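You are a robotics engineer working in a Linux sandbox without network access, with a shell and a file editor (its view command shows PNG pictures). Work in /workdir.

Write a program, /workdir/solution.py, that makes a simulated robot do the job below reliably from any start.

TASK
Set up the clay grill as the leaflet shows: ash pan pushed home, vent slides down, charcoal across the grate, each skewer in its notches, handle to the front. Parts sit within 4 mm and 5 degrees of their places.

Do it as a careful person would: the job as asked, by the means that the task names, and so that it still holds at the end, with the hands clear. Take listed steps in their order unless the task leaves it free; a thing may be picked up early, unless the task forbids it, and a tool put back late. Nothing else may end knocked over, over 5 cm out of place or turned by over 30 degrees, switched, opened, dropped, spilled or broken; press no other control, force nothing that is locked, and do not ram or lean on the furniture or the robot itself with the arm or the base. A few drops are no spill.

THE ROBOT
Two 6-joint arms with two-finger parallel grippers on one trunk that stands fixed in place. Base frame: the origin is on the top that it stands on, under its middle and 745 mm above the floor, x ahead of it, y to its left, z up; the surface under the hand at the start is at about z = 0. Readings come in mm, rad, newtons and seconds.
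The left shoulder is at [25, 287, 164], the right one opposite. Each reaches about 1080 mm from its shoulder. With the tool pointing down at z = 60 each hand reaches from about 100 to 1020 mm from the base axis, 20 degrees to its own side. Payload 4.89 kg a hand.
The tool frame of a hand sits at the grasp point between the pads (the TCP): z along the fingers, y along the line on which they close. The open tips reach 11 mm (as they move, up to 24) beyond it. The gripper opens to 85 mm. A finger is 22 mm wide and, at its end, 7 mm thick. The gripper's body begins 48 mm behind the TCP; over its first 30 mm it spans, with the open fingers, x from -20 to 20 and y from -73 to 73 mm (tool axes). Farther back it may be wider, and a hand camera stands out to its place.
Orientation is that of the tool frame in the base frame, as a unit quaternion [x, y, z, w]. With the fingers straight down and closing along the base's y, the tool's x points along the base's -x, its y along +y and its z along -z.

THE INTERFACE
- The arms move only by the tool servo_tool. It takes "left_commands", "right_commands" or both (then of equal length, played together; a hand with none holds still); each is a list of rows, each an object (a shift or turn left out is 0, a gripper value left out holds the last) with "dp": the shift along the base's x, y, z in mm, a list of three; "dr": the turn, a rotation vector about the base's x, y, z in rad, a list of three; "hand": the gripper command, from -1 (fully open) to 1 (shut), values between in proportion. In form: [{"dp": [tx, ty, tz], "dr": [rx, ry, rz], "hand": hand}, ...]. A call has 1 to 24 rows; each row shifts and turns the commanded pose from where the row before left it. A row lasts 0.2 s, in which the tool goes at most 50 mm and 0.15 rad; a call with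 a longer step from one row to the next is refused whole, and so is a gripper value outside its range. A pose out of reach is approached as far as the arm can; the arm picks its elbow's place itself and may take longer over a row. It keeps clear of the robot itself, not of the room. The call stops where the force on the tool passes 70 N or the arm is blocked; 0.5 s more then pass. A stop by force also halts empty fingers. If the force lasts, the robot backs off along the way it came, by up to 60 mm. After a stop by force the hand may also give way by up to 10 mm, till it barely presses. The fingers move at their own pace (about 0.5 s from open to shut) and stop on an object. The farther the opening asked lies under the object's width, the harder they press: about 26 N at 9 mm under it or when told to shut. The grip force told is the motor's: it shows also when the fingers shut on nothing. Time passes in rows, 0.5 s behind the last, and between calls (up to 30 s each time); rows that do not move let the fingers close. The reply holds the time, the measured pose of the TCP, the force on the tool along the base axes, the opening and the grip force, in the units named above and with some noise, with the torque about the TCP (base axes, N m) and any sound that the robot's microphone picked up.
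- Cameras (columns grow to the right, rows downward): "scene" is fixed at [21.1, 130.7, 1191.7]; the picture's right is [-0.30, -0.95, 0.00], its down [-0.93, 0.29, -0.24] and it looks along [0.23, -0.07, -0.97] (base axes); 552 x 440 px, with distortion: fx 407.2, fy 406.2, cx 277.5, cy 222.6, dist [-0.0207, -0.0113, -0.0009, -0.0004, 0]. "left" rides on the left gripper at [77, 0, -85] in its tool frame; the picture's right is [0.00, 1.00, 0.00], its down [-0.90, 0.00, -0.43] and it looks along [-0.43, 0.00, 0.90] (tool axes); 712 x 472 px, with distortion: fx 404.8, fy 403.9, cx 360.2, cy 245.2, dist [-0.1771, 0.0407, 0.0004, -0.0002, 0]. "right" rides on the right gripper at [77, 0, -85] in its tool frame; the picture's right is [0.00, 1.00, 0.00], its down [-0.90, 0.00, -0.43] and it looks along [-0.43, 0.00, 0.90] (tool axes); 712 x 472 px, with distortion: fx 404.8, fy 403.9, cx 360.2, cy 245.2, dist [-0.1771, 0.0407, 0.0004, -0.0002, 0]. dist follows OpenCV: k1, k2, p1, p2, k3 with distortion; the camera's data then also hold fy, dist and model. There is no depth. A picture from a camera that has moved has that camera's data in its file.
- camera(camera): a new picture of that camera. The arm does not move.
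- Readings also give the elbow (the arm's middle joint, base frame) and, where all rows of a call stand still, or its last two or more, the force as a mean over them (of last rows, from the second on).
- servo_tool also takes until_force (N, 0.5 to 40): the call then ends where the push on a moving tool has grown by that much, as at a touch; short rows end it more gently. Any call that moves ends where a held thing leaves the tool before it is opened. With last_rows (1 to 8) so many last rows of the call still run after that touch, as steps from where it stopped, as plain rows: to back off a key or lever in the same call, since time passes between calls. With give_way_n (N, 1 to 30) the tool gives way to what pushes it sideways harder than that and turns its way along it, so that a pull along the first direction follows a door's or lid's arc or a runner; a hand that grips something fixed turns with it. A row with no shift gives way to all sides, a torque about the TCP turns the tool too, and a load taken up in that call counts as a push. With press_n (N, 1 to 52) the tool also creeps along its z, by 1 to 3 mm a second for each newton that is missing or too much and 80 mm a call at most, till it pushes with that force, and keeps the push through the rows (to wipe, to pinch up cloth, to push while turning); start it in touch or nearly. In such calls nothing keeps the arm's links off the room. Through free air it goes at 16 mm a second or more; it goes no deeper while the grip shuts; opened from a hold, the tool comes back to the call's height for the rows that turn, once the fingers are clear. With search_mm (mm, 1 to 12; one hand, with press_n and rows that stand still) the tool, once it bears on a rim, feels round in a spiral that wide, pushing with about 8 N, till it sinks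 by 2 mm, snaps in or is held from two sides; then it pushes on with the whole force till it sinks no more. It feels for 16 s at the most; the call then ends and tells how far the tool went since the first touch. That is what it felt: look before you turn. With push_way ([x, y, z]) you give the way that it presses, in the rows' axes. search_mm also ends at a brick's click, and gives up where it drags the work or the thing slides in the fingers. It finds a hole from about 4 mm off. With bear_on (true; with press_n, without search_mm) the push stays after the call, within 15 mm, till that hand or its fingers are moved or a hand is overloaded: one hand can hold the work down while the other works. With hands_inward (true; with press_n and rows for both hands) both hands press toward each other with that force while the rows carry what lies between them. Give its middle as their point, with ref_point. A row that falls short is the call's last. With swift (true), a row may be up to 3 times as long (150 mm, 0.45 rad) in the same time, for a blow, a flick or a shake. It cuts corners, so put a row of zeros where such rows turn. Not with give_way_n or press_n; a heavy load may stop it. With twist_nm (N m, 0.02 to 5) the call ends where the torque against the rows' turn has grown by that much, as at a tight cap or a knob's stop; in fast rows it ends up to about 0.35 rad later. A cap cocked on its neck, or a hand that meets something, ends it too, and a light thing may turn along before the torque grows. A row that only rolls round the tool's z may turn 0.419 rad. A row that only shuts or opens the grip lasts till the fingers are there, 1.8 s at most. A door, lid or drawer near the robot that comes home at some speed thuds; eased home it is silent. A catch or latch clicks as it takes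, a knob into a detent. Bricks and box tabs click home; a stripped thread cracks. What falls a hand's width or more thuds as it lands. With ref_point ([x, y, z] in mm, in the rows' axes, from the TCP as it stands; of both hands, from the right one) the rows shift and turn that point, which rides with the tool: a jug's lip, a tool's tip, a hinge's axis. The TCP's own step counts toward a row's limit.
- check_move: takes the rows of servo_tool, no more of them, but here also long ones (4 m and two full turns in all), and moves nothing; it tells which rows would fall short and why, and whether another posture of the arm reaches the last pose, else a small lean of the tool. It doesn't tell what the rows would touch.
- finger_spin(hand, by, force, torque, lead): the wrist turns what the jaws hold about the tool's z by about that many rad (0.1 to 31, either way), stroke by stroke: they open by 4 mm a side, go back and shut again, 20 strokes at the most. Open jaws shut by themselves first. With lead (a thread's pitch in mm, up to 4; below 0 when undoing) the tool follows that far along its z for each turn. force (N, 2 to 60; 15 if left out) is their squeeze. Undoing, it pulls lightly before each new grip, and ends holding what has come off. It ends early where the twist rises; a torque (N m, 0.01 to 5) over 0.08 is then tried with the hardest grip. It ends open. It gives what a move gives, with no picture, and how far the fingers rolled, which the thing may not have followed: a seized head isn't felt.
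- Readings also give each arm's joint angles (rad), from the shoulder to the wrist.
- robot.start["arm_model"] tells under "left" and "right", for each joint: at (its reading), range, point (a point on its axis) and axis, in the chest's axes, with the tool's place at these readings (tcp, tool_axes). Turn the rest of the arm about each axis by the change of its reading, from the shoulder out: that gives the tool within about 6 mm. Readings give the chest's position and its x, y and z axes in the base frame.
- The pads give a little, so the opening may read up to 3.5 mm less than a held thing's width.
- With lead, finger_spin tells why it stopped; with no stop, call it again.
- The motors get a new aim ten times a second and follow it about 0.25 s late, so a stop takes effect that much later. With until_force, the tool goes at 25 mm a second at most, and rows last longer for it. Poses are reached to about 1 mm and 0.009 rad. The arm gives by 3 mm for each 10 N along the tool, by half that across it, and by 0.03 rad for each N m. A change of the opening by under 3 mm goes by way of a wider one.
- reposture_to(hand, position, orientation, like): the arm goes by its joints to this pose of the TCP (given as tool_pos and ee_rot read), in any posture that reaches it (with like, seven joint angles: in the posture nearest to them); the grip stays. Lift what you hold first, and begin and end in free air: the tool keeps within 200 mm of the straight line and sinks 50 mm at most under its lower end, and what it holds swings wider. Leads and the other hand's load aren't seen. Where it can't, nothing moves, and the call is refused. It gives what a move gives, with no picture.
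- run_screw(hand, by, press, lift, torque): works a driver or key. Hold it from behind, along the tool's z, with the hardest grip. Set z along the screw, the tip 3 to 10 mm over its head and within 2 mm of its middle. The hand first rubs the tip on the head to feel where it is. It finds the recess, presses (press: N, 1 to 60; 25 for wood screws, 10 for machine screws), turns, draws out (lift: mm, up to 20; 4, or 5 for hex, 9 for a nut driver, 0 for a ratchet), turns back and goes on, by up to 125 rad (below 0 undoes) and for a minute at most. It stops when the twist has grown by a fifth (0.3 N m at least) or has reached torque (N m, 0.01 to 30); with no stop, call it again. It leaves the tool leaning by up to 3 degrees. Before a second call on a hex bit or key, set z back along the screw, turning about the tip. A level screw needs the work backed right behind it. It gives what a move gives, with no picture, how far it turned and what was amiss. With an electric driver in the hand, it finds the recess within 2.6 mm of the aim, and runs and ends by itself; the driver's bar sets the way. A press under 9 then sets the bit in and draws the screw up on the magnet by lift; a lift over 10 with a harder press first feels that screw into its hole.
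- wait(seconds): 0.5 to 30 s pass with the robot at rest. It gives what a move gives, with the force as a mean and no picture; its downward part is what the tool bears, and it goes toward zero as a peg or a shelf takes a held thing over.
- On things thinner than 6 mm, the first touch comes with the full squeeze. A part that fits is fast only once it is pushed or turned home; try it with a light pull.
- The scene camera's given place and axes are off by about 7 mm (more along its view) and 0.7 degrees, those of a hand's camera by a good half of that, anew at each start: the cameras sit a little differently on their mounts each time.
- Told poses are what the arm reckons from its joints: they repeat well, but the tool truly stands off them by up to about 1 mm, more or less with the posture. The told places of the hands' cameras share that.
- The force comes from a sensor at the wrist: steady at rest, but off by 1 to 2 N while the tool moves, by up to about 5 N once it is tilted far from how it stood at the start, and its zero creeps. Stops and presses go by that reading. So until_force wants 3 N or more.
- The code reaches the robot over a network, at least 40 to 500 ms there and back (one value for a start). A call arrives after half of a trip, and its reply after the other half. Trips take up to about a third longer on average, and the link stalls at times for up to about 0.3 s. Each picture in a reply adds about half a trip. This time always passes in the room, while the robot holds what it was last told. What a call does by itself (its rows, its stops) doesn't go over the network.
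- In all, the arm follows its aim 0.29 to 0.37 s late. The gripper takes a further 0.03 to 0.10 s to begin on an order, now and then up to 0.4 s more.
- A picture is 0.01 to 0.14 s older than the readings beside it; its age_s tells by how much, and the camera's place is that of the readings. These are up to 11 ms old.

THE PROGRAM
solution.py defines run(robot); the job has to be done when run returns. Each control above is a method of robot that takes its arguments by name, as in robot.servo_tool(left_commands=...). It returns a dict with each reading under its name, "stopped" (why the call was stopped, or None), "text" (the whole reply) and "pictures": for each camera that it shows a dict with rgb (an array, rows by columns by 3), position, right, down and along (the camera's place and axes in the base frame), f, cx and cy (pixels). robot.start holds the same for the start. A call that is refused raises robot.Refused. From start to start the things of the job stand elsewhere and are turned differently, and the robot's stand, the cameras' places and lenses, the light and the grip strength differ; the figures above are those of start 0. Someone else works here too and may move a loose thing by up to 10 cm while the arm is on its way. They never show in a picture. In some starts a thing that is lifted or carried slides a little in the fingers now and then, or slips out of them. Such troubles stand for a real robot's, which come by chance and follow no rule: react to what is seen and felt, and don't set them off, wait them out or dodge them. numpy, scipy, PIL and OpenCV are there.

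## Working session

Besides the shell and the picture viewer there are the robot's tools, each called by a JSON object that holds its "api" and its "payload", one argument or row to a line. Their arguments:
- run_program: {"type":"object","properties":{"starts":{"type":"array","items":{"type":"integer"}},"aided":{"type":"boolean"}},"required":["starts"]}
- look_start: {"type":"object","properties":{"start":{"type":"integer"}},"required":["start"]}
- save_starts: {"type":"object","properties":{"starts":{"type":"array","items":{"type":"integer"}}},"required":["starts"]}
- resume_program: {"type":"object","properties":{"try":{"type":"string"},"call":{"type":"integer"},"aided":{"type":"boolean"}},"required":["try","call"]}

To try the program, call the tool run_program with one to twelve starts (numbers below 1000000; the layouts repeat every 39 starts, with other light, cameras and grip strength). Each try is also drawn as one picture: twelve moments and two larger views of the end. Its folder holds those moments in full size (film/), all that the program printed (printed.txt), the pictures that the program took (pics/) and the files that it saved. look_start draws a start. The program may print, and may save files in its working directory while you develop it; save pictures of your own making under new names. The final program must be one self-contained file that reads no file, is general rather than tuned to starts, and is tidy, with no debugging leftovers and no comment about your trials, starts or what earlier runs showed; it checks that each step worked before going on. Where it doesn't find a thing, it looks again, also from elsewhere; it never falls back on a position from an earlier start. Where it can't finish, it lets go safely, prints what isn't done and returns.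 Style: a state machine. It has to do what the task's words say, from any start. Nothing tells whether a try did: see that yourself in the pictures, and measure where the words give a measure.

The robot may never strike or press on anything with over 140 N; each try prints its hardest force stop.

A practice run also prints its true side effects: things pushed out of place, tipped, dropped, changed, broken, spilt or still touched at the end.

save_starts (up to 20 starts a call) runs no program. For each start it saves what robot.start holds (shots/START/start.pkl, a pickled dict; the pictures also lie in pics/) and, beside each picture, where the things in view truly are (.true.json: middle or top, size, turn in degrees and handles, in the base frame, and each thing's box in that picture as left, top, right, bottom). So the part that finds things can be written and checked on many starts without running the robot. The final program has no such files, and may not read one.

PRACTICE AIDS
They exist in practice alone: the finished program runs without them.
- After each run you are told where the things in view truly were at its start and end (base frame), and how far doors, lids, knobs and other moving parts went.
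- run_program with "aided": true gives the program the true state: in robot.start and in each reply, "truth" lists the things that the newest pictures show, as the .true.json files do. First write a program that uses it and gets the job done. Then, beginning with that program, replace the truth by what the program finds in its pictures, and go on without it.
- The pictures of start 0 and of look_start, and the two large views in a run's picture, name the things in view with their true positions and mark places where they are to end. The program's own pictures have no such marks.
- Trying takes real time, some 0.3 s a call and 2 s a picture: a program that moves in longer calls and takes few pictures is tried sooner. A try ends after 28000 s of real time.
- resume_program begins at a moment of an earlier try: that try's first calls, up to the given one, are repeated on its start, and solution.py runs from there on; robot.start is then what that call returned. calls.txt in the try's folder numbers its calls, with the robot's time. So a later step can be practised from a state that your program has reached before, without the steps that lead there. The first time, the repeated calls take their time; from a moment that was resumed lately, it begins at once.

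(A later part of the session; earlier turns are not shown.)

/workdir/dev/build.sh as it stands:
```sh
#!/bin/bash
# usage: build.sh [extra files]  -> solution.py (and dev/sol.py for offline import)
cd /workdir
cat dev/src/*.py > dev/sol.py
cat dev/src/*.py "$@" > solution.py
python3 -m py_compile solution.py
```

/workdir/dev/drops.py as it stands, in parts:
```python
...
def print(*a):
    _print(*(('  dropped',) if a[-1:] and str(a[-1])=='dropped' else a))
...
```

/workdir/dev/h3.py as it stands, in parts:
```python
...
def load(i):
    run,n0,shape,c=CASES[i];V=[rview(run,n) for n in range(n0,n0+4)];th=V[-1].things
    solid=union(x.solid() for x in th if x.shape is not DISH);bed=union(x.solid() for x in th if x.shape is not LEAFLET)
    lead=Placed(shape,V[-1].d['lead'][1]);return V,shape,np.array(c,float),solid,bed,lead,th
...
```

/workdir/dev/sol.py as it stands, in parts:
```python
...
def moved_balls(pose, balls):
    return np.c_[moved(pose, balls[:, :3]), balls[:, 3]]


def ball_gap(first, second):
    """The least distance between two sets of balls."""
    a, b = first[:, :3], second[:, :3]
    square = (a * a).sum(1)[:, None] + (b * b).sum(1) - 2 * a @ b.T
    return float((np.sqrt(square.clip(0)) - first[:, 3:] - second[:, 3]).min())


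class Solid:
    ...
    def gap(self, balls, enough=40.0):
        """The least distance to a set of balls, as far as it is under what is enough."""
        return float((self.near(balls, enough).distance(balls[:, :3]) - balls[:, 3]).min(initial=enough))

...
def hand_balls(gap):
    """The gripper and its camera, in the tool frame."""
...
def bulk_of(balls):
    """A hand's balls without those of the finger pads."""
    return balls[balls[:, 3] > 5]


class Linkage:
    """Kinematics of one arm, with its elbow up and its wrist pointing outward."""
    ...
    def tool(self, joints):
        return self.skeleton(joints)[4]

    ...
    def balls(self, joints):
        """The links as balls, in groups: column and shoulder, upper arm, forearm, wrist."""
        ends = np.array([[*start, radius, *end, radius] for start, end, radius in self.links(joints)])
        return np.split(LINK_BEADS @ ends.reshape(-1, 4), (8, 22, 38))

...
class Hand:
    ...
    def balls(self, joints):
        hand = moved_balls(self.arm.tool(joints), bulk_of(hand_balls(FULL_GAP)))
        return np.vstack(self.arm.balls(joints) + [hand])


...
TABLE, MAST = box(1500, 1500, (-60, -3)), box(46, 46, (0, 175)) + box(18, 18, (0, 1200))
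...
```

```bash
cd /workdir; grep -c 'fell short' runs/0[2-4]*/log.txt | grep -v ':0'; sed -n 60,151p dev/src/30_arm.py; sed -n '64,72p;226,236p' runs/046_start90/calls.txt | tr '\n' ';'; echo; sed -n '64,76p' runs/046_start98/calls.txt | tr '\n' ';'; echo; sed -n '234,252p' runs/046_start98/calls.txt | tr '\n' ';'
```

```text
runs/031_start16/log.txt:1
runs/036_start77/log.txt:1
runs/046_start90/log.txt:3
runs/046_start98/log.txt:3
        model = start["arm_model"][name]
        points = np.array(model["point"])
        self.side = 1 if name == "left" else -1
        self.base = points[0] + start["chest position"]
        self.limits = np.delete(np.array(model["range"]), 2, axis=0)
        across = np.array(model["axis"][1])
        flat = points - np.outer(points @ across, across)
        self.upper, self.fore = np.linalg.norm(flat[3:5] - flat[2:4], axis=1)
        self.offset = abs((points[5] - points[0]) @ across)
        self.wrist = abs((points[6] - points[5]) @ model["axis"][5])
        self.hand = abs((model["tcp"] - points[5]) @ model["axis"][6])

    def skeleton(self, joints):
        """Elbow and wrist in the arm's plane, the ways across it and along the wrist, the tool."""
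        heading = -self.side * joints[0]
        out = np.array([math.cos(heading), math.sin(heading), 0])
        across = np.array([-out[1], out[0], 0])
        leans = joints[1], joints[1] + joints[2], joints[1] + joints[2] - joints[3] + math.pi / 2
        upper, fore, along = (math.sin(lean) * out + math.cos(lean) * Z for lean in leans)
        elbow = self.base + self.upper * upper
        wrist = elbow + self.fore * fore
        inward = -self.side * across
        under = math.cos(leans[2]) * out - math.sin(leans[2]) * Z
        tool_z = math.sin(joints[4]) * under + math.cos(joints[4]) * inward
        aside = math.cos(joints[4]) * under - math.sin(joints[4]) * inward
        tool_x = -math.cos(joints[5]) * along - math.sin(joints[5]) * aside
        tool = shift(*(wrist + self.offset * inward + self.wrist * along + self.hand * tool_z))
        tool[:3, :3] = np.c_[tool_x, np.cross(tool_z, tool_x), tool_z]
        return elbow, wrist, inward, along, tool

    def tool(self, joints):
        return self.skeleton(joints)[4]

    def solve(self, tool):
        """The joint angles for a tool pose, or None where it is out of reach."""
        tool_x, tool_z = tool[:3, 0], tool[:3, 2]
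        centre = tool[:3, 3] - self.hand * tool_z - self.base
        radius = math.hypot(*centre[:2])
        if radius < self.offset + 10:
            return None
        heading = math.atan2(centre[1], centre[0]) + self.side * math.asin(self.offset / radius)
        out = np.array([math.cos(heading), math.sin(heading), 0])
        inward = self.side * np.array([out[1], -out[0], 0])
        bend = math.acos(np.clip(tool_z @ inward, -1, 1))
        lean = math.atan2(-tool_z[2], tool_z @ out)
        along = math.sin(lean) * out + math.cos(lean) * Z
        wrist = centre - self.wrist * along
        far, high = wrist @ out, wrist[2]
        cosine = (far ** 2 + high ** 2 - self.upper ** 2 - self.fore ** 2) / (2 * self.upper * self.fore)
        if abs(cosine) > 1:
            return None
        elbow = math.acos(cosine)
        shoulder = math.atan2(far, high) - math.atan2(
            self.fore * math.sin(elbow), self.upper + self.fore * cosine)
        under = math.cos(lean) * out - math.sin(lean) * Z
        aside = math.cos(bend) * under - math.sin(bend) * inward
        return np.array([wrapped(-self.side * heading), shoulder, elbow,
                         shoulder + elbow - lean + math.pi / 2, bend,
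                         math.atan2(-tool_x @ aside, -tool_x @ along)])

    def slack(self, joints):
        """The least angle to the end of a joint's range, a stretched elbow or a stretched wrist."""
        return min((joints - self.limits[:, 0]).min() - 0.05, (self.limits[:, 1] - joints).min() - 0.05,
                   joints[2] - 0.22, joints[4] - 0.45, math.pi - 0.45 - joints[4])

    def links(self, joints):
        """Column, shoulder, upper arm, elbow, forearm and three wrist links: ends and radius."""
        elbow, wrist, inward, along, tool = self.skeleton(joints)
        base, corner = self.base, wrist + self.offset * inward
        centre = corner + self.wrist * along
        return [(base - 130 * Z, base + 20 * Z, 62), (base + 40 * inward, base + 158 * inward, 60),
                (base + 138 * inward, elbow + 138 * inward, 50),
                (elbow + 27 * inward, elbow + 147 * inward, 56),
                (elbow + 7 * inward, wrist + 7 * inward, 40),
                (wrist - 13 * inward, wrist + 127 * inward, 41),
                (corner - 10 * along, centre + 10 * along, 41),
                (centre - 20 * tool[:3, 2], centre + 80 * tool[:3, 2], 41)]

    def balls(self, joints):
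        """The links as balls, in groups: column and shoulder, upper arm, forearm, wrist."""
        ends = np.array([[*start, radius, *end, radius] for start, end, radius in self.links(joints)])
        return np.split(LINK_BEADS @ ends.reshape(-1, 4), (8, 22, 38))

    def solid(self, joints):
        return union(beam(start, end, radius).grown([0, 0, 0.7 * radius])
                     for start, end, radius in self.links(joints))


def joint_angles(reply, name):
    return np.delete(np.array(reply[name + "_joint angles"], float), 2)


64 151.8 s servo_tool;65 154.9 s servo_tool;66 155.0 s camera;67 156.6 s servo_tool;68 157.7 s servo_tool;69 157.8 s camera;70 160.4 s servo_tool;71 161.5 s servo_tool;72 163.1 s servo_tool;226 452.3 s servo_tool;227 456.0 s servo_tool;228 462.1 s servo_tool;229 467.6 s servo_tool;230 471.8 s servo_tool;231 476.7 s servo_tool;232 478.3 s wait;233 479.2 s servo_tool;234 484.9 s servo_tool;235 486.2 s servo_tool;236 490.5 s servo_tool;
64 158.7 s camera;65 161.1 s servo_tool;66 167.0 s servo_tool;67 172.9 s servo_tool;68 175.1 s servo_tool;69 175.5 s camera;70 177.4 s servo_tool;71 179.0 s servo_tool;72 180.9 s wait;73 182.9 s servo_tool;74 184.6 s servo_tool;75 190.4 s servo_tool;76 196.3 s servo_tool;
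234 534.2 s camera;235 538.1 s servo_tool;236 544.2 s servo_tool;237 550.1 s servo_tool;238 551.5 s servo_tool;239 557.4 s servo_tool;240 560.4 s servo_tool;241 562.8 s servo_tool;242 564.1 s servo_tool;243 564.4 s camera;244 566.1 s servo_tool;245 567.5 s servo_tool;246 567.9 s camera;247 570.4 s servo_tool;248 572.3 s wait;249 574.3 s servo_tool;250 575.8 s servo_tool;251 581.5 s servo_tool;252 587.3 s servo_tool;
```

```bash
cd /workdir; cat > solution.py <<'E'
import numpy as np
from scipy.spatial.transform import Rotation
def run(robot):
    print(robot.start['text'][:1100])
E
```

```text
(no output)
```

{"api": "resume_program", "payload": {
  "try": "046_start98",
  "call": 71,
  "aided": true
}}

```text
start 98: the program ran to its end; ended at 179 s after 0 calls; force stops 0; side effects: none; picture: runs/047_start98/film.png
truly, at the start (base frame, mm): clay grill middle [484.0, 49.0, 58.0], turned -87.0 degrees; ash pan middle [280.0, 83.0, 15.0], turned 72.0 degrees; fire grate middle [221.0, 321.0, 11.0], turned -106.0 degrees; charcoal log middle [239.0, -197.0, 18.0], turned 18.0 degrees; charcoal log middle [109.0, -294.0, 18.0], turned -135.0 degrees; charcoal log middle [403.0, -459.0, 18.0], turned 174.0 degrees; vent slide middle [380.0, -131.0, 22.0], turned 128.0 degrees; vent slide middle [505.0, -165.0, 22.0], turned 80.0 degrees; rim frame middle [437.0, 360.0, 13.0], turned -82.0 degrees; notched bar middle [573.0, 350.0, 8.0], turned -89.0 degrees; notched bar middle [697.0, -165.0, 8.0], turned 88.0 degrees; dumpling skewer middle [425.0, -315.0, 18.0], turned -90.0 degrees; leek skewer middle [425.0, -367.0, 16.0], turned -90.0 degrees; meatball skewer middle [425.0, -263.0, 18.0], turned -90.0 degrees; leaflet middle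 [699.0, 280.0, 133.0], turned -90.0 degrees; square dish middle [427.0, -315.0, 6.0], turned -90.0 degrees
truly, at the end (base frame, mm): clay grill middle [484.0, 49.0, 58.0], turned -87.0 degrees; ash pan middle [279.0, 56.0, 15.0], turned -120.0 degrees; fire grate middle [221.0, 321.0, 11.0], turned -106.0 degrees; charcoal log middle [239.0, -197.0, 18.0], turned 18.0 degrees; charcoal log middle [109.0, -294.0, 18.0], turned -135.0 degrees; charcoal log middle [403.0, -459.0, 18.0], turned 174.0 degrees; vent slide middle [380.0, -131.0, 22.0], turned 128.0 degrees; vent slide middle [505.0, -165.0, 22.0], turned 80.0 degrees; rim frame middle [437.0, 360.0, 13.0], turned -82.0 degrees; notched bar middle [573.0, 350.0, 8.0], turned -89.0 degrees; notched bar middle [697.0, -165.0, 8.0], turned 88.0 degrees; dumpling skewer middle [425.0, -315.0, 18.0], turned -90.0 degrees; leek skewer middle [425.0, -367.0, 16.0], turned -90.0 degrees; meatball skewer middle [425.0, -263.0, 18.0], turned -90.0 degrees
time: 179.0
left_tool_pos: [196.0, 104.7, 77.1]
left_ee_rot: [0.932, -0.251, 0.253, 0.067]
left_wrist_force: [-0.3, 0.1, -0.2]
left_ft_torque: [-0.04, -0.01, 0.0]
left_finger_gap: 29.1
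left_grasp_force: 0.0
left_joint angles: [0.901, -0.122, 0.0, 2.782, 3.157, 1.758, -2.815]
left_elbow: [23.0, 456.0, 585.9]
left hand out of reach, approached as far as the arm can: row 3 (row 3: the arm would meet the robot's body; short by 23.0 mm and 0.0 rad)
right_tool_pos: [383.7, -478.7, 455.9]
right_ee_rot: [0.295, 0.956, 0.002, -0.001]
right_wrist_force: [-0.1, 0.3, -0.5]
right_ft_torque: [-0.04, -0.01, 0.01]
right_finger_gap: 85.2
right_grasp_force: 0.2
right_joint angles: [-0.6, -0.396, 0.0, 1.597, 1.196, 1.567, -0.003]
right_elbow: [-71.0, -321.0, 556.0]
left joints allow a turn about the tool's z of: [0.175, -5.76]
chest position: [-0.1, 0.2, 163.9]
chest axes: [[1.0, -0.0001, 0.0], [0.0001, 1.0, 0.0], [0.0, 0.0, 1.0]]
```

{"api": "resume_program", "payload": {
  "try": "046_start98",
  "call": 247,
  "aided": true
}}

```text
start 98: the program ran to its end; ended at 568 s after 0 calls; force stops 0; side effects: none; picture: runs/048_start98/film.png
truly, at the start (base frame, mm): clay grill middle [484.0, 49.0, 58.0], turned -87.0 degrees; ash pan middle [280.0, 83.0, 15.0], turned 72.0 degrees; fire grate middle [221.0, 321.0, 11.0], turned -106.0 degrees; charcoal log middle [239.0, -197.0, 18.0], turned 18.0 degrees; charcoal log middle [109.0, -294.0, 18.0], turned -135.0 degrees; charcoal log middle [403.0, -459.0, 18.0], turned 174.0 degrees; vent slide middle [380.0, -131.0, 22.0], turned 128.0 degrees; vent slide middle [505.0, -165.0, 22.0], turned 80.0 degrees; rim frame middle [437.0, 360.0, 13.0], turned -82.0 degrees; notched bar middle [573.0, 350.0, 8.0], turned -89.0 degrees; notched bar middle [697.0, -165.0, 8.0], turned 88.0 degrees; dumpling skewer middle [425.0, -315.0, 18.0], turned -90.0 degrees; leek skewer middle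 [425.0, -367.0, 16.0], turned -90.0 degrees; meatball skewer middle [425.0, -263.0, 18.0], turned -90.0 degrees; leaflet middle [699.0, 280.0, 133.0], turned -90.0 degrees; square dish middle [427.0, -315.0, 6.0], turned -90.0 degrees
truly, at the end (base frame, mm): clay grill middle [484.0, 49.0, 58.0], turned -86.0 degrees; ash pan middle [459.0, 47.0, 41.0], turned -87.0 degrees; fire grate middle [485.0, 50.0, 69.0], turned -86.0 degrees; charcoal log middle [239.0, -197.0, 18.0], turned 18.0 degrees; charcoal log middle [109.0, -294.0, 18.0], turned -135.0 degrees; charcoal log middle [403.0, -459.0, 18.0], turned 174.0 degrees; vent slide middle [475.0, 190.0, 52.0], turned 94.0 degrees; vent slide middle [493.0, -92.0, 52.0], turned -86.0 degrees; rim frame middle [437.0, 360.0, 13.0], turned -82.0 degrees; notched bar middle [573.0, 350.0, 8.0], turned -89.0 degrees; notched bar middle [697.0, -165.0, 8.0], turned 88.0 degrees; dumpling skewer middle [425.0, -315.0, 18.0], turned -90.0 degrees; leek skewer middle [425.0, -367.0, 16.0], turned -90.0 degrees; meatball skewer middle [425.0, -263.0, 18.0], turned -90.0 degrees; square dish middle [427.0, -315.0, 6.0], turned -90.0 degrees
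time: 567.4
left_tool_pos: [383.7, 478.4, 456.9]
left_ee_rot: [-0.296, 0.955, -0.001, 0.0]
left_wrist_force: [0.0, -0.1, -0.5]
left_ft_torque: [0.02, 0.0, -0.01]
left_finger_gap: 85.2
left_grasp_force: 0.0
left_joint angles: [-0.6, -0.398, 0.0, 1.595, 1.197, 1.569, 0.003]
left_elbow: [-72.0, 321.0, 555.9]
right_tool_pos: [101.1, -285.7, 65.0]
right_ee_rot: [0.355, 0.853, -0.145, 0.354]
right_wrist_force: [3.0, 0.0, 1.7]
right_ft_torque: [0.14, 0.31, -0.18]
right_finger_gap: 62.8
right_grasp_force: 0.2
right_joint angles: [1.351, -0.295, 0.0, 2.688, 1.904, 2.211, 2.306]
right_elbow: [26.0, -539.0, 571.0]
right hand out of reach, approached as far as the arm can: row 6 (row 6: the arm would meet the robot's body; short by 3.0 mm and 0.0 rad)
right joints allow a turn about the tool's z of: [0.698, 0.0]
chest position: [-0.1, 0.2, 163.9]
chest axes: [[1.0, 0.0, 0.0], [0.0, 1.0, 0.0], [0.0, 0.0, 1.0]]
```

{"api": "resume_program", "payload": {
  "try": "046_start90",
  "call": 231,
  "aided": true
}}

```text
start 90: the program ran to its end; ended at 477 s after 0 calls; force stops 0; side effects: none; picture: runs/049_start90/film.png
truly, at the start (base frame, mm): clay grill middle [485.0, 50.0, 58.0], turned -88.0 degrees; ash pan middle [279.0, 20.0, 15.0], turned 91.0 degrees; fire grate middle [284.0, 380.0, 11.0], turned -92.0 degrees; charcoal log middle [57.0, -154.0, 18.0], turned -25.0 degrees; charcoal log middle [191.0, -132.0, 18.0], turned -50.0 degrees; charcoal log middle [184.0, -251.0, 18.0], turned -127.0 degrees; vent slide middle [299.0, -114.0, 22.0], turned 128.0 degrees; vent slide middle [397.0, -183.0, 22.0], turned -165.0 degrees; rim frame middle [429.0, 339.0, 13.0], turned -92.0 degrees; notched bar middle [543.0, 349.0, 8.0],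 turned -96.0 degrees; notched bar middle [615.0, -206.0, 8.0], turned 79.0 degrees; dumpling skewer middle [375.0, -350.0, 18.0], turned -77.0 degrees; leek skewer middle [386.0, -401.0, 16.0], turned -77.0 degrees; meatball skewer middle [397.0, -279.0, 18.0], turned 116.0 degrees; leaflet middle [678.0, 242.0, 133.0], turned -90.0 degrees; square dish middle [376.0, -350.0, 6.0], turned -77.0 degrees
truly, at the end (base frame, mm): clay grill middle [486.0, 50.0, 58.0], turned -88.0 degrees; ash pan middle [460.0, 49.0, 41.0], turned -88.0 degrees; fire grate middle [485.0, 50.0, 69.0], turned -87.0 degrees; charcoal log middle [490.0, -16.0, 82.0], turned -87.0 degrees; charcoal log middle [484.0, 116.0, 82.0], turned -88.0 degrees; charcoal log middle [184.0, -251.0, 18.0], turned -127.0 degrees; vent slide middle [480.0, 191.0, 52.0], turned 92.0 degrees; vent slide middle [492.0, -90.0, 52.0], turned -88.0 degrees; rim frame middle [429.0, 339.0, 13.0], turned -92.0 degrees; notched bar middle [543.0, 349.0, 8.0], turned -96.0 degrees; notched bar middle [615.0, -206.0, 8.0], turned 79.0 degrees; dumpling skewer middle [375.0, -350.0, 18.0], turned -77.0 degrees; leek skewer middle [386.0, -401.0, 16.0], turned -77.0 degrees; meatball skewer middle [397.0, -279.0, 18.0], turned 116.0 degrees; square dish middle [376.0, -350.0, 6.0], turned -77.0 degrees
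time: 476.7
left_tool_pos: [198.6, -255.7, 130.8]
left_ee_rot: [0.947, -0.311, -0.072, -0.027]
left_wrist_force: [0.9, 0.2, 0.1]
left_ft_torque: [-0.05, 0.16, 0.04]
left_finger_gap: 84.7
left_grasp_force: 0.0
left_joint angles: [1.148, 0.595, 0.0, 1.319, 1.777, 1.501, -2.632]
left_elbow: [151.2, 200.1, 516.1]
left hand out of reach, approached as far as the arm can: row 21 (row 21: the arm would meet the other arm; short by 7.0 mm and 0.017 rad)
right_tool_pos: [307.2, -202.5, 455.7]
right_ee_rot: [-0.148, 0.989, 0.0, 0.001]
right_wrist_force: [0.0, -1.0, 0.2]
right_ft_torque: [0.14, 0.0, -0.02]
right_finger_gap: 85.1
right_grasp_force: 0.1
right_joint angles: [0.302, -0.4, 0.0, 1.6, 1.203, 1.571, 0.002]
right_elbow: [-100.0, -461.8, 556.2]
left joints allow a turn about the tool's z of: [0.349, -5.585]
chest position: [-0.1, 0.1, 164.0]
chest axes: [[1.0, 0.0, 0.0], [0.0, 1.0, 0.0], [0.0, 0.0, 1.0]]
```

```bash
cd /workdir/dev; ./build.sh dev/debug.py; export OMP_NUM_THREADS=1 OPENBLAS_NUM_THREADS=1; cat > /tmp/t.py <<'E'
import sys;sys.path.insert(0,'/workdir/dev')
from rlib import *
st=pickle.load(open('/workdir/shots/0/start.pkl','rb'))
A={n:Linkage(st,n) for n in('left','right')}
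def terms(n,j,gap,oj):
    arm=A[n];j=np.array(j);tool=arm.tool(j);shoulder,upper,fore,wrist=arm.balls(j);hand=moved_balls(tool,hand_balls(gap));bulk=bulk_of(hand)
    o=A['left' if n=='right' else 'right'];ob=o.balls(np.array(oj));oh=moved_balls(o.tool(np.array(oj)),bulk_of(hand_balls(85.)))
    print(n,tool[:3,3].round(),'bulk-upper-38',round(ball_gap(bulk,upper)-38),'bulk-shoulder-20',round(ball_gap(bulk,shoulder)-20),'wrist-root-36',round(ball_gap(wrist,np.r_[shoulder,upper])-36),'(sh',round(ball_gap(wrist,shoulder)),'up',round(ball_gap(wrist,upper)),') fore-sh',round(ball_gap(fore,shoulder)),'mast',round(MAST.gap(np.r_[bulk,wrist,fore])),'fingers-sh',round(ball_gap(hand,shoulder)))
    for a,b in zip(('upper','fore','wrist','bulk'),(upper,fore,wrist,bulk)): print('   other',a,[round(ball_gap(b,c)) for c in (*ob,oh)])
terms('left',[0.901,-0.122,2.782,3.157,1.758,-2.815],29,[-0.6,-0.396,1.597,1.196,1.567,0])
terms('right',[1.351,-0.295,2.688,1.904,2.211,2.306],63,[-0.6,-0.396,1.597,1.196,1.567,0])
terms('left',[1.148,0.595,1.319,1.777,1.501,-2.632],85,[0.302,-0.4,1.6,1.203,1.571,0])
E
python3 /tmp/t.py; ls
```

```text
left [196. 105.  77.] bulk-upper-38 142 bulk-shoulder-20 149 wrist-root-36 2 (sh 38 up 38 ) fore-sh 39 mast 40 fingers-sh 169
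   other upper [544, 488, 475, 792, 820]
   other fore [508, 484, 472, 784, 771]
   other wrist [338, 334, 363, 651, 624]
   other bulk [291, 313, 421, 656, 595]
right [ 101. -286.   65.] bulk-upper-38 45 bulk-shoulder-20 16 wrist-root-36 36 (sh 72 up 74 ) fore-sh 71 mast 40 fingers-sh 36
   other upper [605, 594, 584, 912, 915]
   other fore [484, 453, 465, 756, 736]
   other wrist [380, 349, 377, 713, 686]
   other bulk [422, 425, 484, 791, 752]
left [ 199. -256.  131.] bulk-upper-38 390 bulk-shoulder-20 552 wrist-root-36 255 (sh 536 up 291 ) fore-sh 292 mast 40 fingers-sh 572
   other upper [428, 390, 401, 364, 323]
   other fore [287, 292, 305, 162, 52]
   other wrist [132, 143, 216, 160, 58]
   other bulk [59, 83, 331, 289, 196]
a.png
b.png
base.py
build.sh
c1.py
c2.py
c3.py
cases.pkl
cases.py
d1.py
d2.py
d3.py
debug.py
dims.py
drops.py
e1.py
e2.py
e3.py
e4.py
e5.py
e6.py
e7.py
ed.py
exp_log.py
exp_stick.py
fin.py
fitlib.py
g1.py
grid.py
h1.py
h2.py
h3.py
h4.py
h5.py
h6.py
h7.py
h8.py
h9.py
k1.py
k2.py
l1.py
l2.py
lay.py
leafs.py
lg.py
lg2.py
m1.png
m1.py
misplace.py
mont.py
mv.py
mv2.py
n1.py
n2.py
n2_a.pkl
n2_b.pkl
n2_c.pkl
n2_d.pkl
n2_e.pkl
n2_old.pkl
n3.py
n4.py
n5.py
n6.py
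o1.py
o1.txt
o2.txt
only.py
ortho.py
p1.py
p2.py
p2.txt
p3.py
p4.py
p4a.txt
p4b.txt
par5.pkl
pl.py
q1.py
q2.py
r1.py
r2.py
r3.py
rect.py
rlib.py
s1.py
s1.txt
s2.py
s2.txt
s3.py
s4.py
sim.py
sim0.txt
sim1.txt
slidetest.py
sol.py
src
src_018
src_019
src_026
src_033
src_037
src_040
suspect.py
t1.py
t2.py
t29.py
t3.py
t38.py
t_self.py
top.py
v1.py
v2.py
v3.py
v4.py
v5.py
v6.py
v7.py
v8.py
v9.py
var_a.py
var_b.py
var_base.py
var_c.py
var_weak.py
vlib.py
w1.py
w1a.pkl
w1b.pkl
w2.py
w3.py
w4.py
w4a.txt
w4b.txt
w5.py
w6.py
```

```bash
cd /workdir; cat dev/src/10_geometry.py dev/src/20_shapes.py; awk 'length>120{print FILENAME": "FNR": "length}' dev/src/*.py; python3 -m pyflakes dev/sol.py 2>&1 | head; grep -B7 -A3 'left vent slide lies' runs/046_start94/log.txt | cut -c1-180
```

```text
"""Sets up the clay grill as its leaflet shows.

The hand cameras survey the table, and each part is found by fitting its outline to the
pictures. A state machine then takes the leaflet's steps in order. For each part it plans a
grip that clears the room, looks again, grips, measures the part in the hand, seats it by
touch and checks the result. Lengths are in mm, angles in rad and poses are 4 x 4 matrices.
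"""
import functools
import itertools
import math
from collections import Counter, namedtuple

import cv2
import numpy as np
from scipy.linalg import block_diag, eigh
from scipy.ndimage import maximum_filter1d, uniform_filter1d
from scipy.optimize import linprog
from scipy.spatial.transform import Rotation

# ------------------------------------------------------------------------------- geometry

X, Y, Z = np.eye(3)
DEG = math.pi / 180
inverse = np.linalg.inv


def shift(x=0.0, y=0.0, z=0.0):
    pose = np.eye(4)
    pose[:3, 3] = x, y, z
    return pose


def turn(axis, angle):
    pose = np.eye(4)
    pose[:3, :3] = cv2.Rodrigues(np.asarray(axis, float) * angle)[0]
    return pose


def standing(x, y, yaw, z=0.0):
    return shift(x, y, z) @ turn(Z, yaw)


def nudge(step):
    """The pose for a step of three shifts and a rotation vector."""
    return shift(*step[:3]) @ turn(step[3:6], 1.0)


def moved(pose, points):
    return np.asarray(points, float) @ pose[:3, :3].T + pose[:3, 3]


def yaw_of(pose):
    return math.atan2(pose[1, 0], pose[0, 0])


def wrapped(angle):
    return (angle + math.pi) % (2 * math.pi) - math.pi


def difference(start, end):
    """The shift and the rotation vector that lead from one pose to another, in base axes."""
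    spin = Rotation.from_matrix(end[:3, :3] @ start[:3, :3].T).as_rotvec()
    return end[:3, 3] - start[:3, 3], spin


def apart(first, second):
    """The distance and the angle between two poses."""
    return tuple(float(np.linalg.norm(part)) for part in difference(first, second))


def between(start, end, share):
    step, spin = difference(start, end)
    pose = turn(spin, share) @ start
    pose[:3, 3] = start[:3, 3] + share * step
    return pose


def unit(vectors):
    return vectors / np.maximum(np.linalg.norm(vectors, axis=-1, keepdims=True), 1e-9)


def beads(start, end, radius, count):
    """Balls (x, y, z, radius) strung evenly along a line."""
    share = np.linspace(0, 1, count)[:, None]
    return np.c_[(1 - share) * start + share * end, np.full(count, float(radius))]


def moved_balls(pose, balls):
    return np.c_[moved(pose, balls[:, :3]), balls[:, 3]]


def ball_gap(first, second):
    """The least distance between two sets of balls."""
    a, b = first[:, :3], second[:, :3]
    square = (a * a).sum(1)[:, None] + (b * b).sum(1) - 2 * a @ b.T
    return float((np.sqrt(square.clip(0)) - first[:, 3:] - second[:, 3]).min())


class Solid:
    """A union of boxes, each a pose and three half sizes."""

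    def __init__(self, poses=(), halves=()):
        self.poses = np.array(poses, float).reshape(-1, 4, 4)
        self.halves = np.array(halves, float).reshape(-1, 3)

    def __add__(self, other):
        return Solid(np.r_[self.poses, other.poses], np.r_[self.halves, other.halves])

    def at(self, pose):
        return Solid(pose @ self.poses, self.halves)

    def grown(self, margin):
        return Solid(self.poses, self.halves + margin)

    def distances(self, points):
        """From each box to each point; below zero inside."""
        local = (points - self.poses[:, None, :3, 3]) @ self.poses[:, :3, :3]
        over = np.abs(local) - self.halves[:, None]
        return np.sqrt((over.clip(0) ** 2).sum(2)) + over.max(2).clip(None, 0)

    def distance(self, points):
        return self.distances(points).min(0, initial=np.inf)

    def near(self, balls, reach):
        """Those of the boxes that may be within a reach of a set of balls."""
        low, high = (balls[:, :3] - balls[:, 3:]).min(0), (balls[:, :3] + balls[:, 3:]).max(0)
        extent = (np.abs(self.poses[:, :3, :3]) @ self.halves[:, :, None])[:, :, 0] + reach
        near = ((self.poses[:, :3, 3] + extent > low) & (self.poses[:, :3, 3] - extent < high)).all(1)
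        return Solid(self.poses[near], self.halves[near])

    def gap(self, balls, enough=40.0):
        """The least distance to a set of balls, as far as it is under what is enough."""
        return float((self.near(balls, enough).distance(balls[:, :3]) - balls[:, 3]).min(initial=enough))

    def heights(self, points):
        """How high the solid stands at the spot of each point; zero beside it."""
        top = np.zeros(len(points))
        for pose, half in zip(self.poses, self.halves):
            origin = (points * (1, 1, 0) - pose[:3, 3]) @ pose[:3, :3]
            first, second = ((end - origin) / (pose[2, :3] + 1e-9) for end in (-half, half))
            low, high = np.minimum(first, second).max(1), np.maximum(first, second).min(1)
            top = np.maximum(top, high * (low < high))
        return top

    def crossed(self, eye, points, length=1.0):
        """Which lines from the eye to the points, times a length, pass through a box."""
        rays = (points - eye).T
        hit = np.zeros(len(points), bool)
        for pose, half in zip(self.poses, self.halves):
            origin = (eye - pose[:3, 3]) @ pose[:3, :3]
            scale = 1 / (pose[:3, :3].T @ rays + 1e-9)
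            first, second = (-half - origin)[:, None] * scale, (half - origin)[:, None] * scale
            enter = np.minimum(first, second).max(0).clip(0)
            hit |= enter < np.maximum(first, second).min(0).clip(None, length)
        return hit

    def skin(self, spacing):
        """Points all over the outside."""
        points = [np.zeros((0, 3))]
        for pose, half in zip(self.poses, self.halves):
            ticks = [np.linspace(-h, h, math.ceil(2 * h / spacing) + 1) for h in half]
            points.append(moved(pose, list(itertools.product(*ticks))))
        points = np.vstack(points)
        return points[self.distance(points) > -0.1]

    def edges(self):
        """The twelve edges of every box, as pairs of end points."""
        corners = np.array(list(itertools.product((-1, 1), repeat=3)))
        pairs = [(i, i + bit) for i in range(8) for bit in (1, 2, 4) if not i & bit]
        return [moved(pose, corners[list(pair)] * half)
                for pose, half in zip(self.poses, self.halves) for pair in pairs]


def box(x, y, z):
    """A box from its three ranges; a single number stands for a range about zero."""
    spans = np.array([(-s, s) if np.isscalar(s) else sorted(s) for s in (x, y, z)], float)
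    return Solid([shift(*spans.mean(1))], [(spans[:, 1] - spans[:, 0]) / 2])


def union(solids):
    return sum(solids, Solid())


def doubled(solid):
    """A solid together with its copy half a turn about z."""
    return solid + solid.at(turn(Z, math.pi))


def beam(start, end, half_width, half_depth=None, across=X):
    """A box laid along a line."""
    start, end = np.asarray(start, float), np.asarray(end, float)
    along = unit(end - start)
    side = np.cross(along, across)
    side = unit(side if np.linalg.norm(side) > 0.1 else np.cross(along, Y))
    pose = shift(*(start + end) / 2)
    pose[:3, :3] = np.c_[np.cross(side, along), side, along]
    return Solid([pose], [(half_width, half_depth or half_width, np.linalg.norm(end - start) / 2)])




# --------------------------------------------------------------------------- the things' shapes

# Ranges of brightness, redness and greenness, as logarithms and against the table's wood.
TINTS = {
    "white": ((0.45, 9), (-0.8, -0.35), (-0.15, 0.1)),
    "paper": ((-0.2, 0.8), (-0.7, -0.3), (-0.15, 0.1)),
    "steel": ((-0.3, 0.8), (-0.8, -0.42), (-0.15, 0.1)),
    "iron": ((-0.7, -0.05), (-0.8, -0.33), (-0.15, 0.1)),
    "black": ((-9, -0.55), (-1.0, -0.22), (-0.2, 0.1)),
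    "blue": ((-0.8, 0.5), (-9, -0.85), (-0.2, 0.1)),
    "green": ((-0.3, 9), (-0.6, 0.0), (0.19, 9)),
    "brown": ((-0.7, 0.3), (0.19, 9), (-0.3, 0.0)),
    "red": ((-9, 9), (0.1, 9), (-9, -0.2)),
    "wood": ((-0.55, 0.4), (-0.15, 0.15), (-0.08, 0.08)),
}
TINT_BLUR = np.array([0.2, 0.15, 0.08])


def loop(points):
    return list(zip(points, points[1:] + points[:1]))


def tops(solid):
    """The edges round the top faces of a solid's boxes."""
    return [edge for i, edge in enumerate(solid.edges()) if i % 12 in (3, 4, 7, 10)]


def marks(edges, spacing, weight=1.0, radius=0.0, outline_only=False):
    """Rows of point, direction, length stood for, weight, signed radius and the outline flag."""
    rows = []
    for start, end in np.array(edges, float).reshape(-1, 2, 3):
        length = np.linalg.norm(end - start)
        count = max(1, round(length / spacing) - 1)
        rows += [[*(start + (end - start) * (i + 1) / (count + 1)), *unit(end - start),
                  length / (count + 1), weight, radius, outline_only] for i in range(count)]
    return np.array(rows).reshape(-1, 10)


def rod_marks(start, end, radius, spacing):
    return np.vstack([marks([(start, end)], spacing, radius=side * radius) for side in (-1, 1)])


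def ball_marks(centre, radius):
    return np.array([[*centre, math.sin(a), math.cos(a), 0, 3, 1, side * radius, False]
                     for a in np.linspace(-1, 1, 9) for side in (-1, 1)])


class Shape:
    """A kind of thing: its bulk, the edges that pictures show of it and its look from above.

    The look is a height, the size of a chart's cell and a list of patches: tint, weight, boxes.
    A thing with a height of its own has its origin on its axis, about which it can roll.
    """

    def __init__(self, name, solid, look, creases=(), outline=1.0, spacing=4.0, extra=(),
                 height=0.0, symmetry=1):
        self.name, self.solid, self.look, self.height = name, solid, look, height
        self.turns = [turn(Z, 2 * math.pi * i / symmetry) for i in range(symmetry)]
        self.rolls = [turn(Y, i * math.pi / 3) for i in range(6 if height else 1)]
        rows = [marks(creases, spacing), *extra]
        if outline:
            rows.append(marks(solid.edges(), spacing, outline, outline_only=True))
        self.marks = np.vstack(rows)
        self.core = solid.grown(-0.4)
        self.balls = np.pad(solid.skin(11.0), ((0, 0), (0, 1)))
        self.radius = np.linalg.norm(self.balls[:, :2], axis=1).max()

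    def skin(self):
        """Like the balls, but so dense that a skewer's stick can't pass between them."""
        return np.pad(self.solid.skin(4.0), ((0, 0), (0, 1)))

    def edges_seen(self, eye):
        """The rows of the marks that an eye sees, with round things brought to their outline."""
        rows = self.marks.copy()
        aside = unit(np.cross(rows[:, 3:6], rows[:, :3] - eye))
        rows[:, :3] += rows[:, 8:9] * aside
        keep = (rows[:, 8] != 0) | ~self.core.crossed(eye, rows[:, :3])
        unsure = keep & (rows[:, 9] > 0)
        left, right = (self.solid.crossed(eye, rows[unsure, :3] + side * aside[unsure], 9.0)
                       for side in (-0.3, 0.3))
        keep[unsure] = left != right
        return rows[keep]


def ring(outer_x, outer_y, inner_x, inner_y, z):
    return doubled(box(outer_x, (inner_y, outer_y), z) + box((inner_x, outer_x), inner_y, z))


def make_grill():
    walls = ring(125, 67.5, 107, 49.5, (12, 115))
    inside = box(107, 49.5, (12, 26)) + doubled(box((77, 107), 49.5, (26, 58)))
    rails = doubled(union(box((125, 133), y, (26.5, top)) for y, top in ((20, 30), ((20, 30), 70), ((-30, -20), 70))))
    rim = marks(tops(box(125, 67.5, (0, 115))), 4, outline_only=True)
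    look = 115, 4, [("white", 0.7, ring(125, 67.5, 107, 49.5, 1)), ("black", 0.3, box(100, 42, 1))]
    return Shape("grill", walls + inside + rails, look, tops(box(106.6, 49.3, (0, 114))), outline=0,
                 extra=[rim], symmetry=2)


def make_leaflet():
    foot, top, back = (0, -96.5, 0), (0, 96.5, 265), (0, 96.5, 0)
    solid = beam(foot, top, 210, 1) + beam(foot, back, 210, 1) + beam(top, back, 210, 1)
    corners, beside = (box(x, (-96.5, -60), 1) + box(-x, (-96.5, -60), 1)
                       for x in np.array([(170, 210), (220, 250)]))
    look = 12, 5, [("paper", 0.6, box(210, (-96.5, -70), 1)), ("paper", 0.3, corners),
                   ("wood", 0.4, box(210, (-118, -104), 1)), ("wood", 0.3, beside)]
    sheet = loop([(-210, -96.5, 1.5), (210, -96.5, 1.5), (210, 94.5, 264), (-210, 94.5, 264)])
    borders = [((x, -96.5, 1.5), (x, 94.5, 264)) for x in (-199, 199)]
    return Shape("leaflet", solid, look, sheet + borders, outline=0, spacing=6)


def make_dish():
    solid = box(80, 90, (0, 5)) + ring(82.5, 92.5, 77, 87, (0, 11))
    sides = [edge for sign in (-1, 1) for edge in (((82.5 * sign, -78, 10), (82.5 * sign, 78, 10)),
                                                  ((-68, 92.5 * sign, 10), (68, 92.5 * sign, 10)))]
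    return Shape("dish", solid, (8, 4, [("blue", 1, box(80, 90, 1))]), sides, outline=0, symmetry=2)


def make_pan():
    tray, front = box(75, (-43, 72), (0, 16)), box(80, (-45.8, -42.8), (0, 30))
    tab = box(3.8, (-71.7, -45.8), (5, 27))
    walls = [box((72, 75), (-43, 72), (0, 16)), box((-75, -72), (-43, 72), (0, 16)),
             box(75, (69, 72), (0, 16)), box(75, (-43, 72), (0, 3))]
    rim = [edge for x, y in ((75, 72), (72, 69))
           for edge in loop([(-x, -43, 16), (-x, y, 16), (x, y, 16), (x, -43, 16)])[:3]]
    look = 16, 3, [("steel", 0.85, tray), ("black", 0.15, tab)]
    return Shape("ash pan", union(walls) + front + tab, look, rim + tops(front), outline=0.4, spacing=3)


def make_slide():
    plate, tab = box((-15, -12), 25, (0, 44)), box((-12, 15), 5, (0, 33))
    look = 36, 1.5, [("steel", 1, tab + box((-15.5, -11.5), 25, 1))]
    return Shape("vent slide", plate + tab, look, tops(plate + tab), outline=0.35, spacing=2)


def make_grate():
    plate, ribs = box(105, 48, (0, 6)), doubled(box((31, 35), 25, (6, 22)))
    slots = union(box((x - 2.6, x + 2.6), 33.5, (0, 6)) for x in (-88, -66, -44, -16, 0, 16, 44, 66, 88))
    return Shape("grate", plate + ribs, (6, 3, [("iron", 1, plate)]), tops(slots), symmetry=2)


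def make_log():
    solid = union(box(10.3, 42, 17.8).at(turn(Y, i * math.pi / 3)) for i in range(3))
    ends = [[(20.6 * math.cos(a), y, 20.6 * math.sin(a)) for a in np.arange(6) * math.pi / 3]
            for y in (-41.5, 41.5)]
    edges = marks([*loop(ends[0]), *loop(ends[1]), *zip(*ends)], 3, outline_only=True)
    look = 20, 3, [("black", 1, box(20, 42, 1))]
    return Shape("log", solid, look, outline=0, extra=[edges], height=17.8, symmetry=2)


def make_frame():
    plate = ring(129, 71.5, 107, 49.5, (12, 16))
    skirt = ring(129, 71.5, 126.5, 69, (0, 12))
    pockets = union(box((108, 127), (y - 9.6, y + 9.6), (16, 25)) for y in (-55, 55))
    look = 12, 3, [("black", 1, plate)]
    return Shape("rim frame", plate + skirt + doubled(pockets), look, symmetry=2)


def make_bar():
    ticks = -123, -72.7, -59.3, -6.7, 6.7, 59.3, 72.7, 123
    teeth = union(box(ticks[i:i + 2], 6, (9, 16)) for i in range(0, 8, 2))
    look = 16, 2, [("steel", 1, box(123, 6, 1))]
    return Shape("notched bar", box(123, 6, (0, 9)) + teeth, look, tops(teeth), outline=0.3,
                 spacing=2.5, symmetry=2)


def make_skewer(name, tint, radius, beaded):
    food = box(radius, 39, radius)
    rows = [rod_marks((0, -105, 0), (0, -41, 0), 2, 3), rod_marks((0, 41, 0), (0, 64, 0), 2, 3),
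            marks([((-2, -105, 0), (2, -105, 0))], 1)]
    if beaded:
        rows += [ball_marks((0, y, 0), radius) for y in (-26, 0, 26)]
        plan = union(box(*sizes, 1).at(shift(y=y)) for y in (-26, 0, 26) for sizes in ((12, 6), (7, 12)))
    else:
        rows += [marks([((-6, side * y, z), (6, side * y, z))], 2, radius=side * bend)
                 for side in (-1, 1) for y, z, bend in ((36.5, 8, 2.5), (13, 10, 0))]
        rows.append(rod_marks((0, -39, 0), (0, 39, 0), radius, 3))
        plan = food
    solid = food.grown([-1, 0, -1]) + box(2, (-105, 72), 2)
    return Shape(name + " skewer", solid, (radius + 4, 2, [(tint, 1, plan)]), outline=0, extra=rows,
                 height=radius)


GRILL, LEAFLET, DISH, PAN, SLIDE = make_grill(), make_leaflet(), make_dish(), make_pan(), make_slide()
GRATE, LOG, FRAME, BAR = make_grate(), make_log(), make_frame(), make_bar()
DUMPLING = make_skewer("dumpling", "white", 13, True)
LEEK = make_skewer("leek", "green", 11, False)
MEATBALL = make_skewer("meatball", "brown", 13, True)
SKEWERS = DUMPLING, LEEK, MEATBALL
STEEL_LUMP = Shape("steel lump", box(13, 13, (0, 26)), (15, 3, [("steel", 1, box(13, 13, 1))]), symmetry=4)
SEAL = np.array([41, -67.5, 79])
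python3.13: No module named pyflakes
    fit v[29] grill s=0.98 last=[0.98, 105.65] d=[-0.3  1.  -0.2] r=[ 0.  0. -0.] vs truth [0.6 1.1 4.6] yaw 0.4 tilt 0.0/0
      stop: stopped in row 9 (right hand): touch [-0.7 -0.5  1.6] at [ 0.2  0.3 -0.1] [ 0.3 -0.1 -0. ] []
    seated off [ 0.2  0.3 -0.1] [ 0.3 -0.1 -0. ] squeeze 28.3 tries 0
    fit v[30, 31] grill s=0.76 last=[0.5, 188.2] d=[-0.2  0.1 -0.9] r=[0. 0. 0.] vs truth [0.3 1.2 3.9] yaw 0.4 tilt 0.0/0
    fit v[30, 31] vent slide s=0.96 last=[0.9, 78.71] d=[ 0.7 -1.7  0.8] r=[-4.  -0.4  0.1] vs truth [0.  0.1 0.8] yaw 0.5 tilt 4.1/2
    fit v[30, 31, 32, 33] grill s=0.57 last=[0.99, 107.12] d=[ 0.3 -2.5 -0.8] r=[0. 0. 0.] vs truth [ 0.6 -1.3  4. ] yaw 0.4 tilt 0.0/0
    fit v[30, 31, 32, 33] vent slide s=0.95 last=[0.91, 80.2] d=[ 0.6 -1.9  0.6] r=[-4.2 -0.2 -0.1] vs truth [-0.   0.   0.6] yaw 0.3 tilt 4.3/2
Setback: the left vent slide lies 2 mm and 4 degrees off its place
    fit v[34] grill s=1.00 last=[1.0, 323.62] d=[-0.4 -0.1 -0.3] r=[ 0.  0. -0.] vs truth [-0.1  1.1  4.5] yaw 0.4 tilt 0.0/0
[121 t=268] sight_grill up to v34 [] []
[121 t=268] PLAN vent slide at [487.1  81.4  30.6] -> left vent slide left lean 7 x [-1.   0.   0.1] open 28 cost 5.9 cpu 0.6
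```

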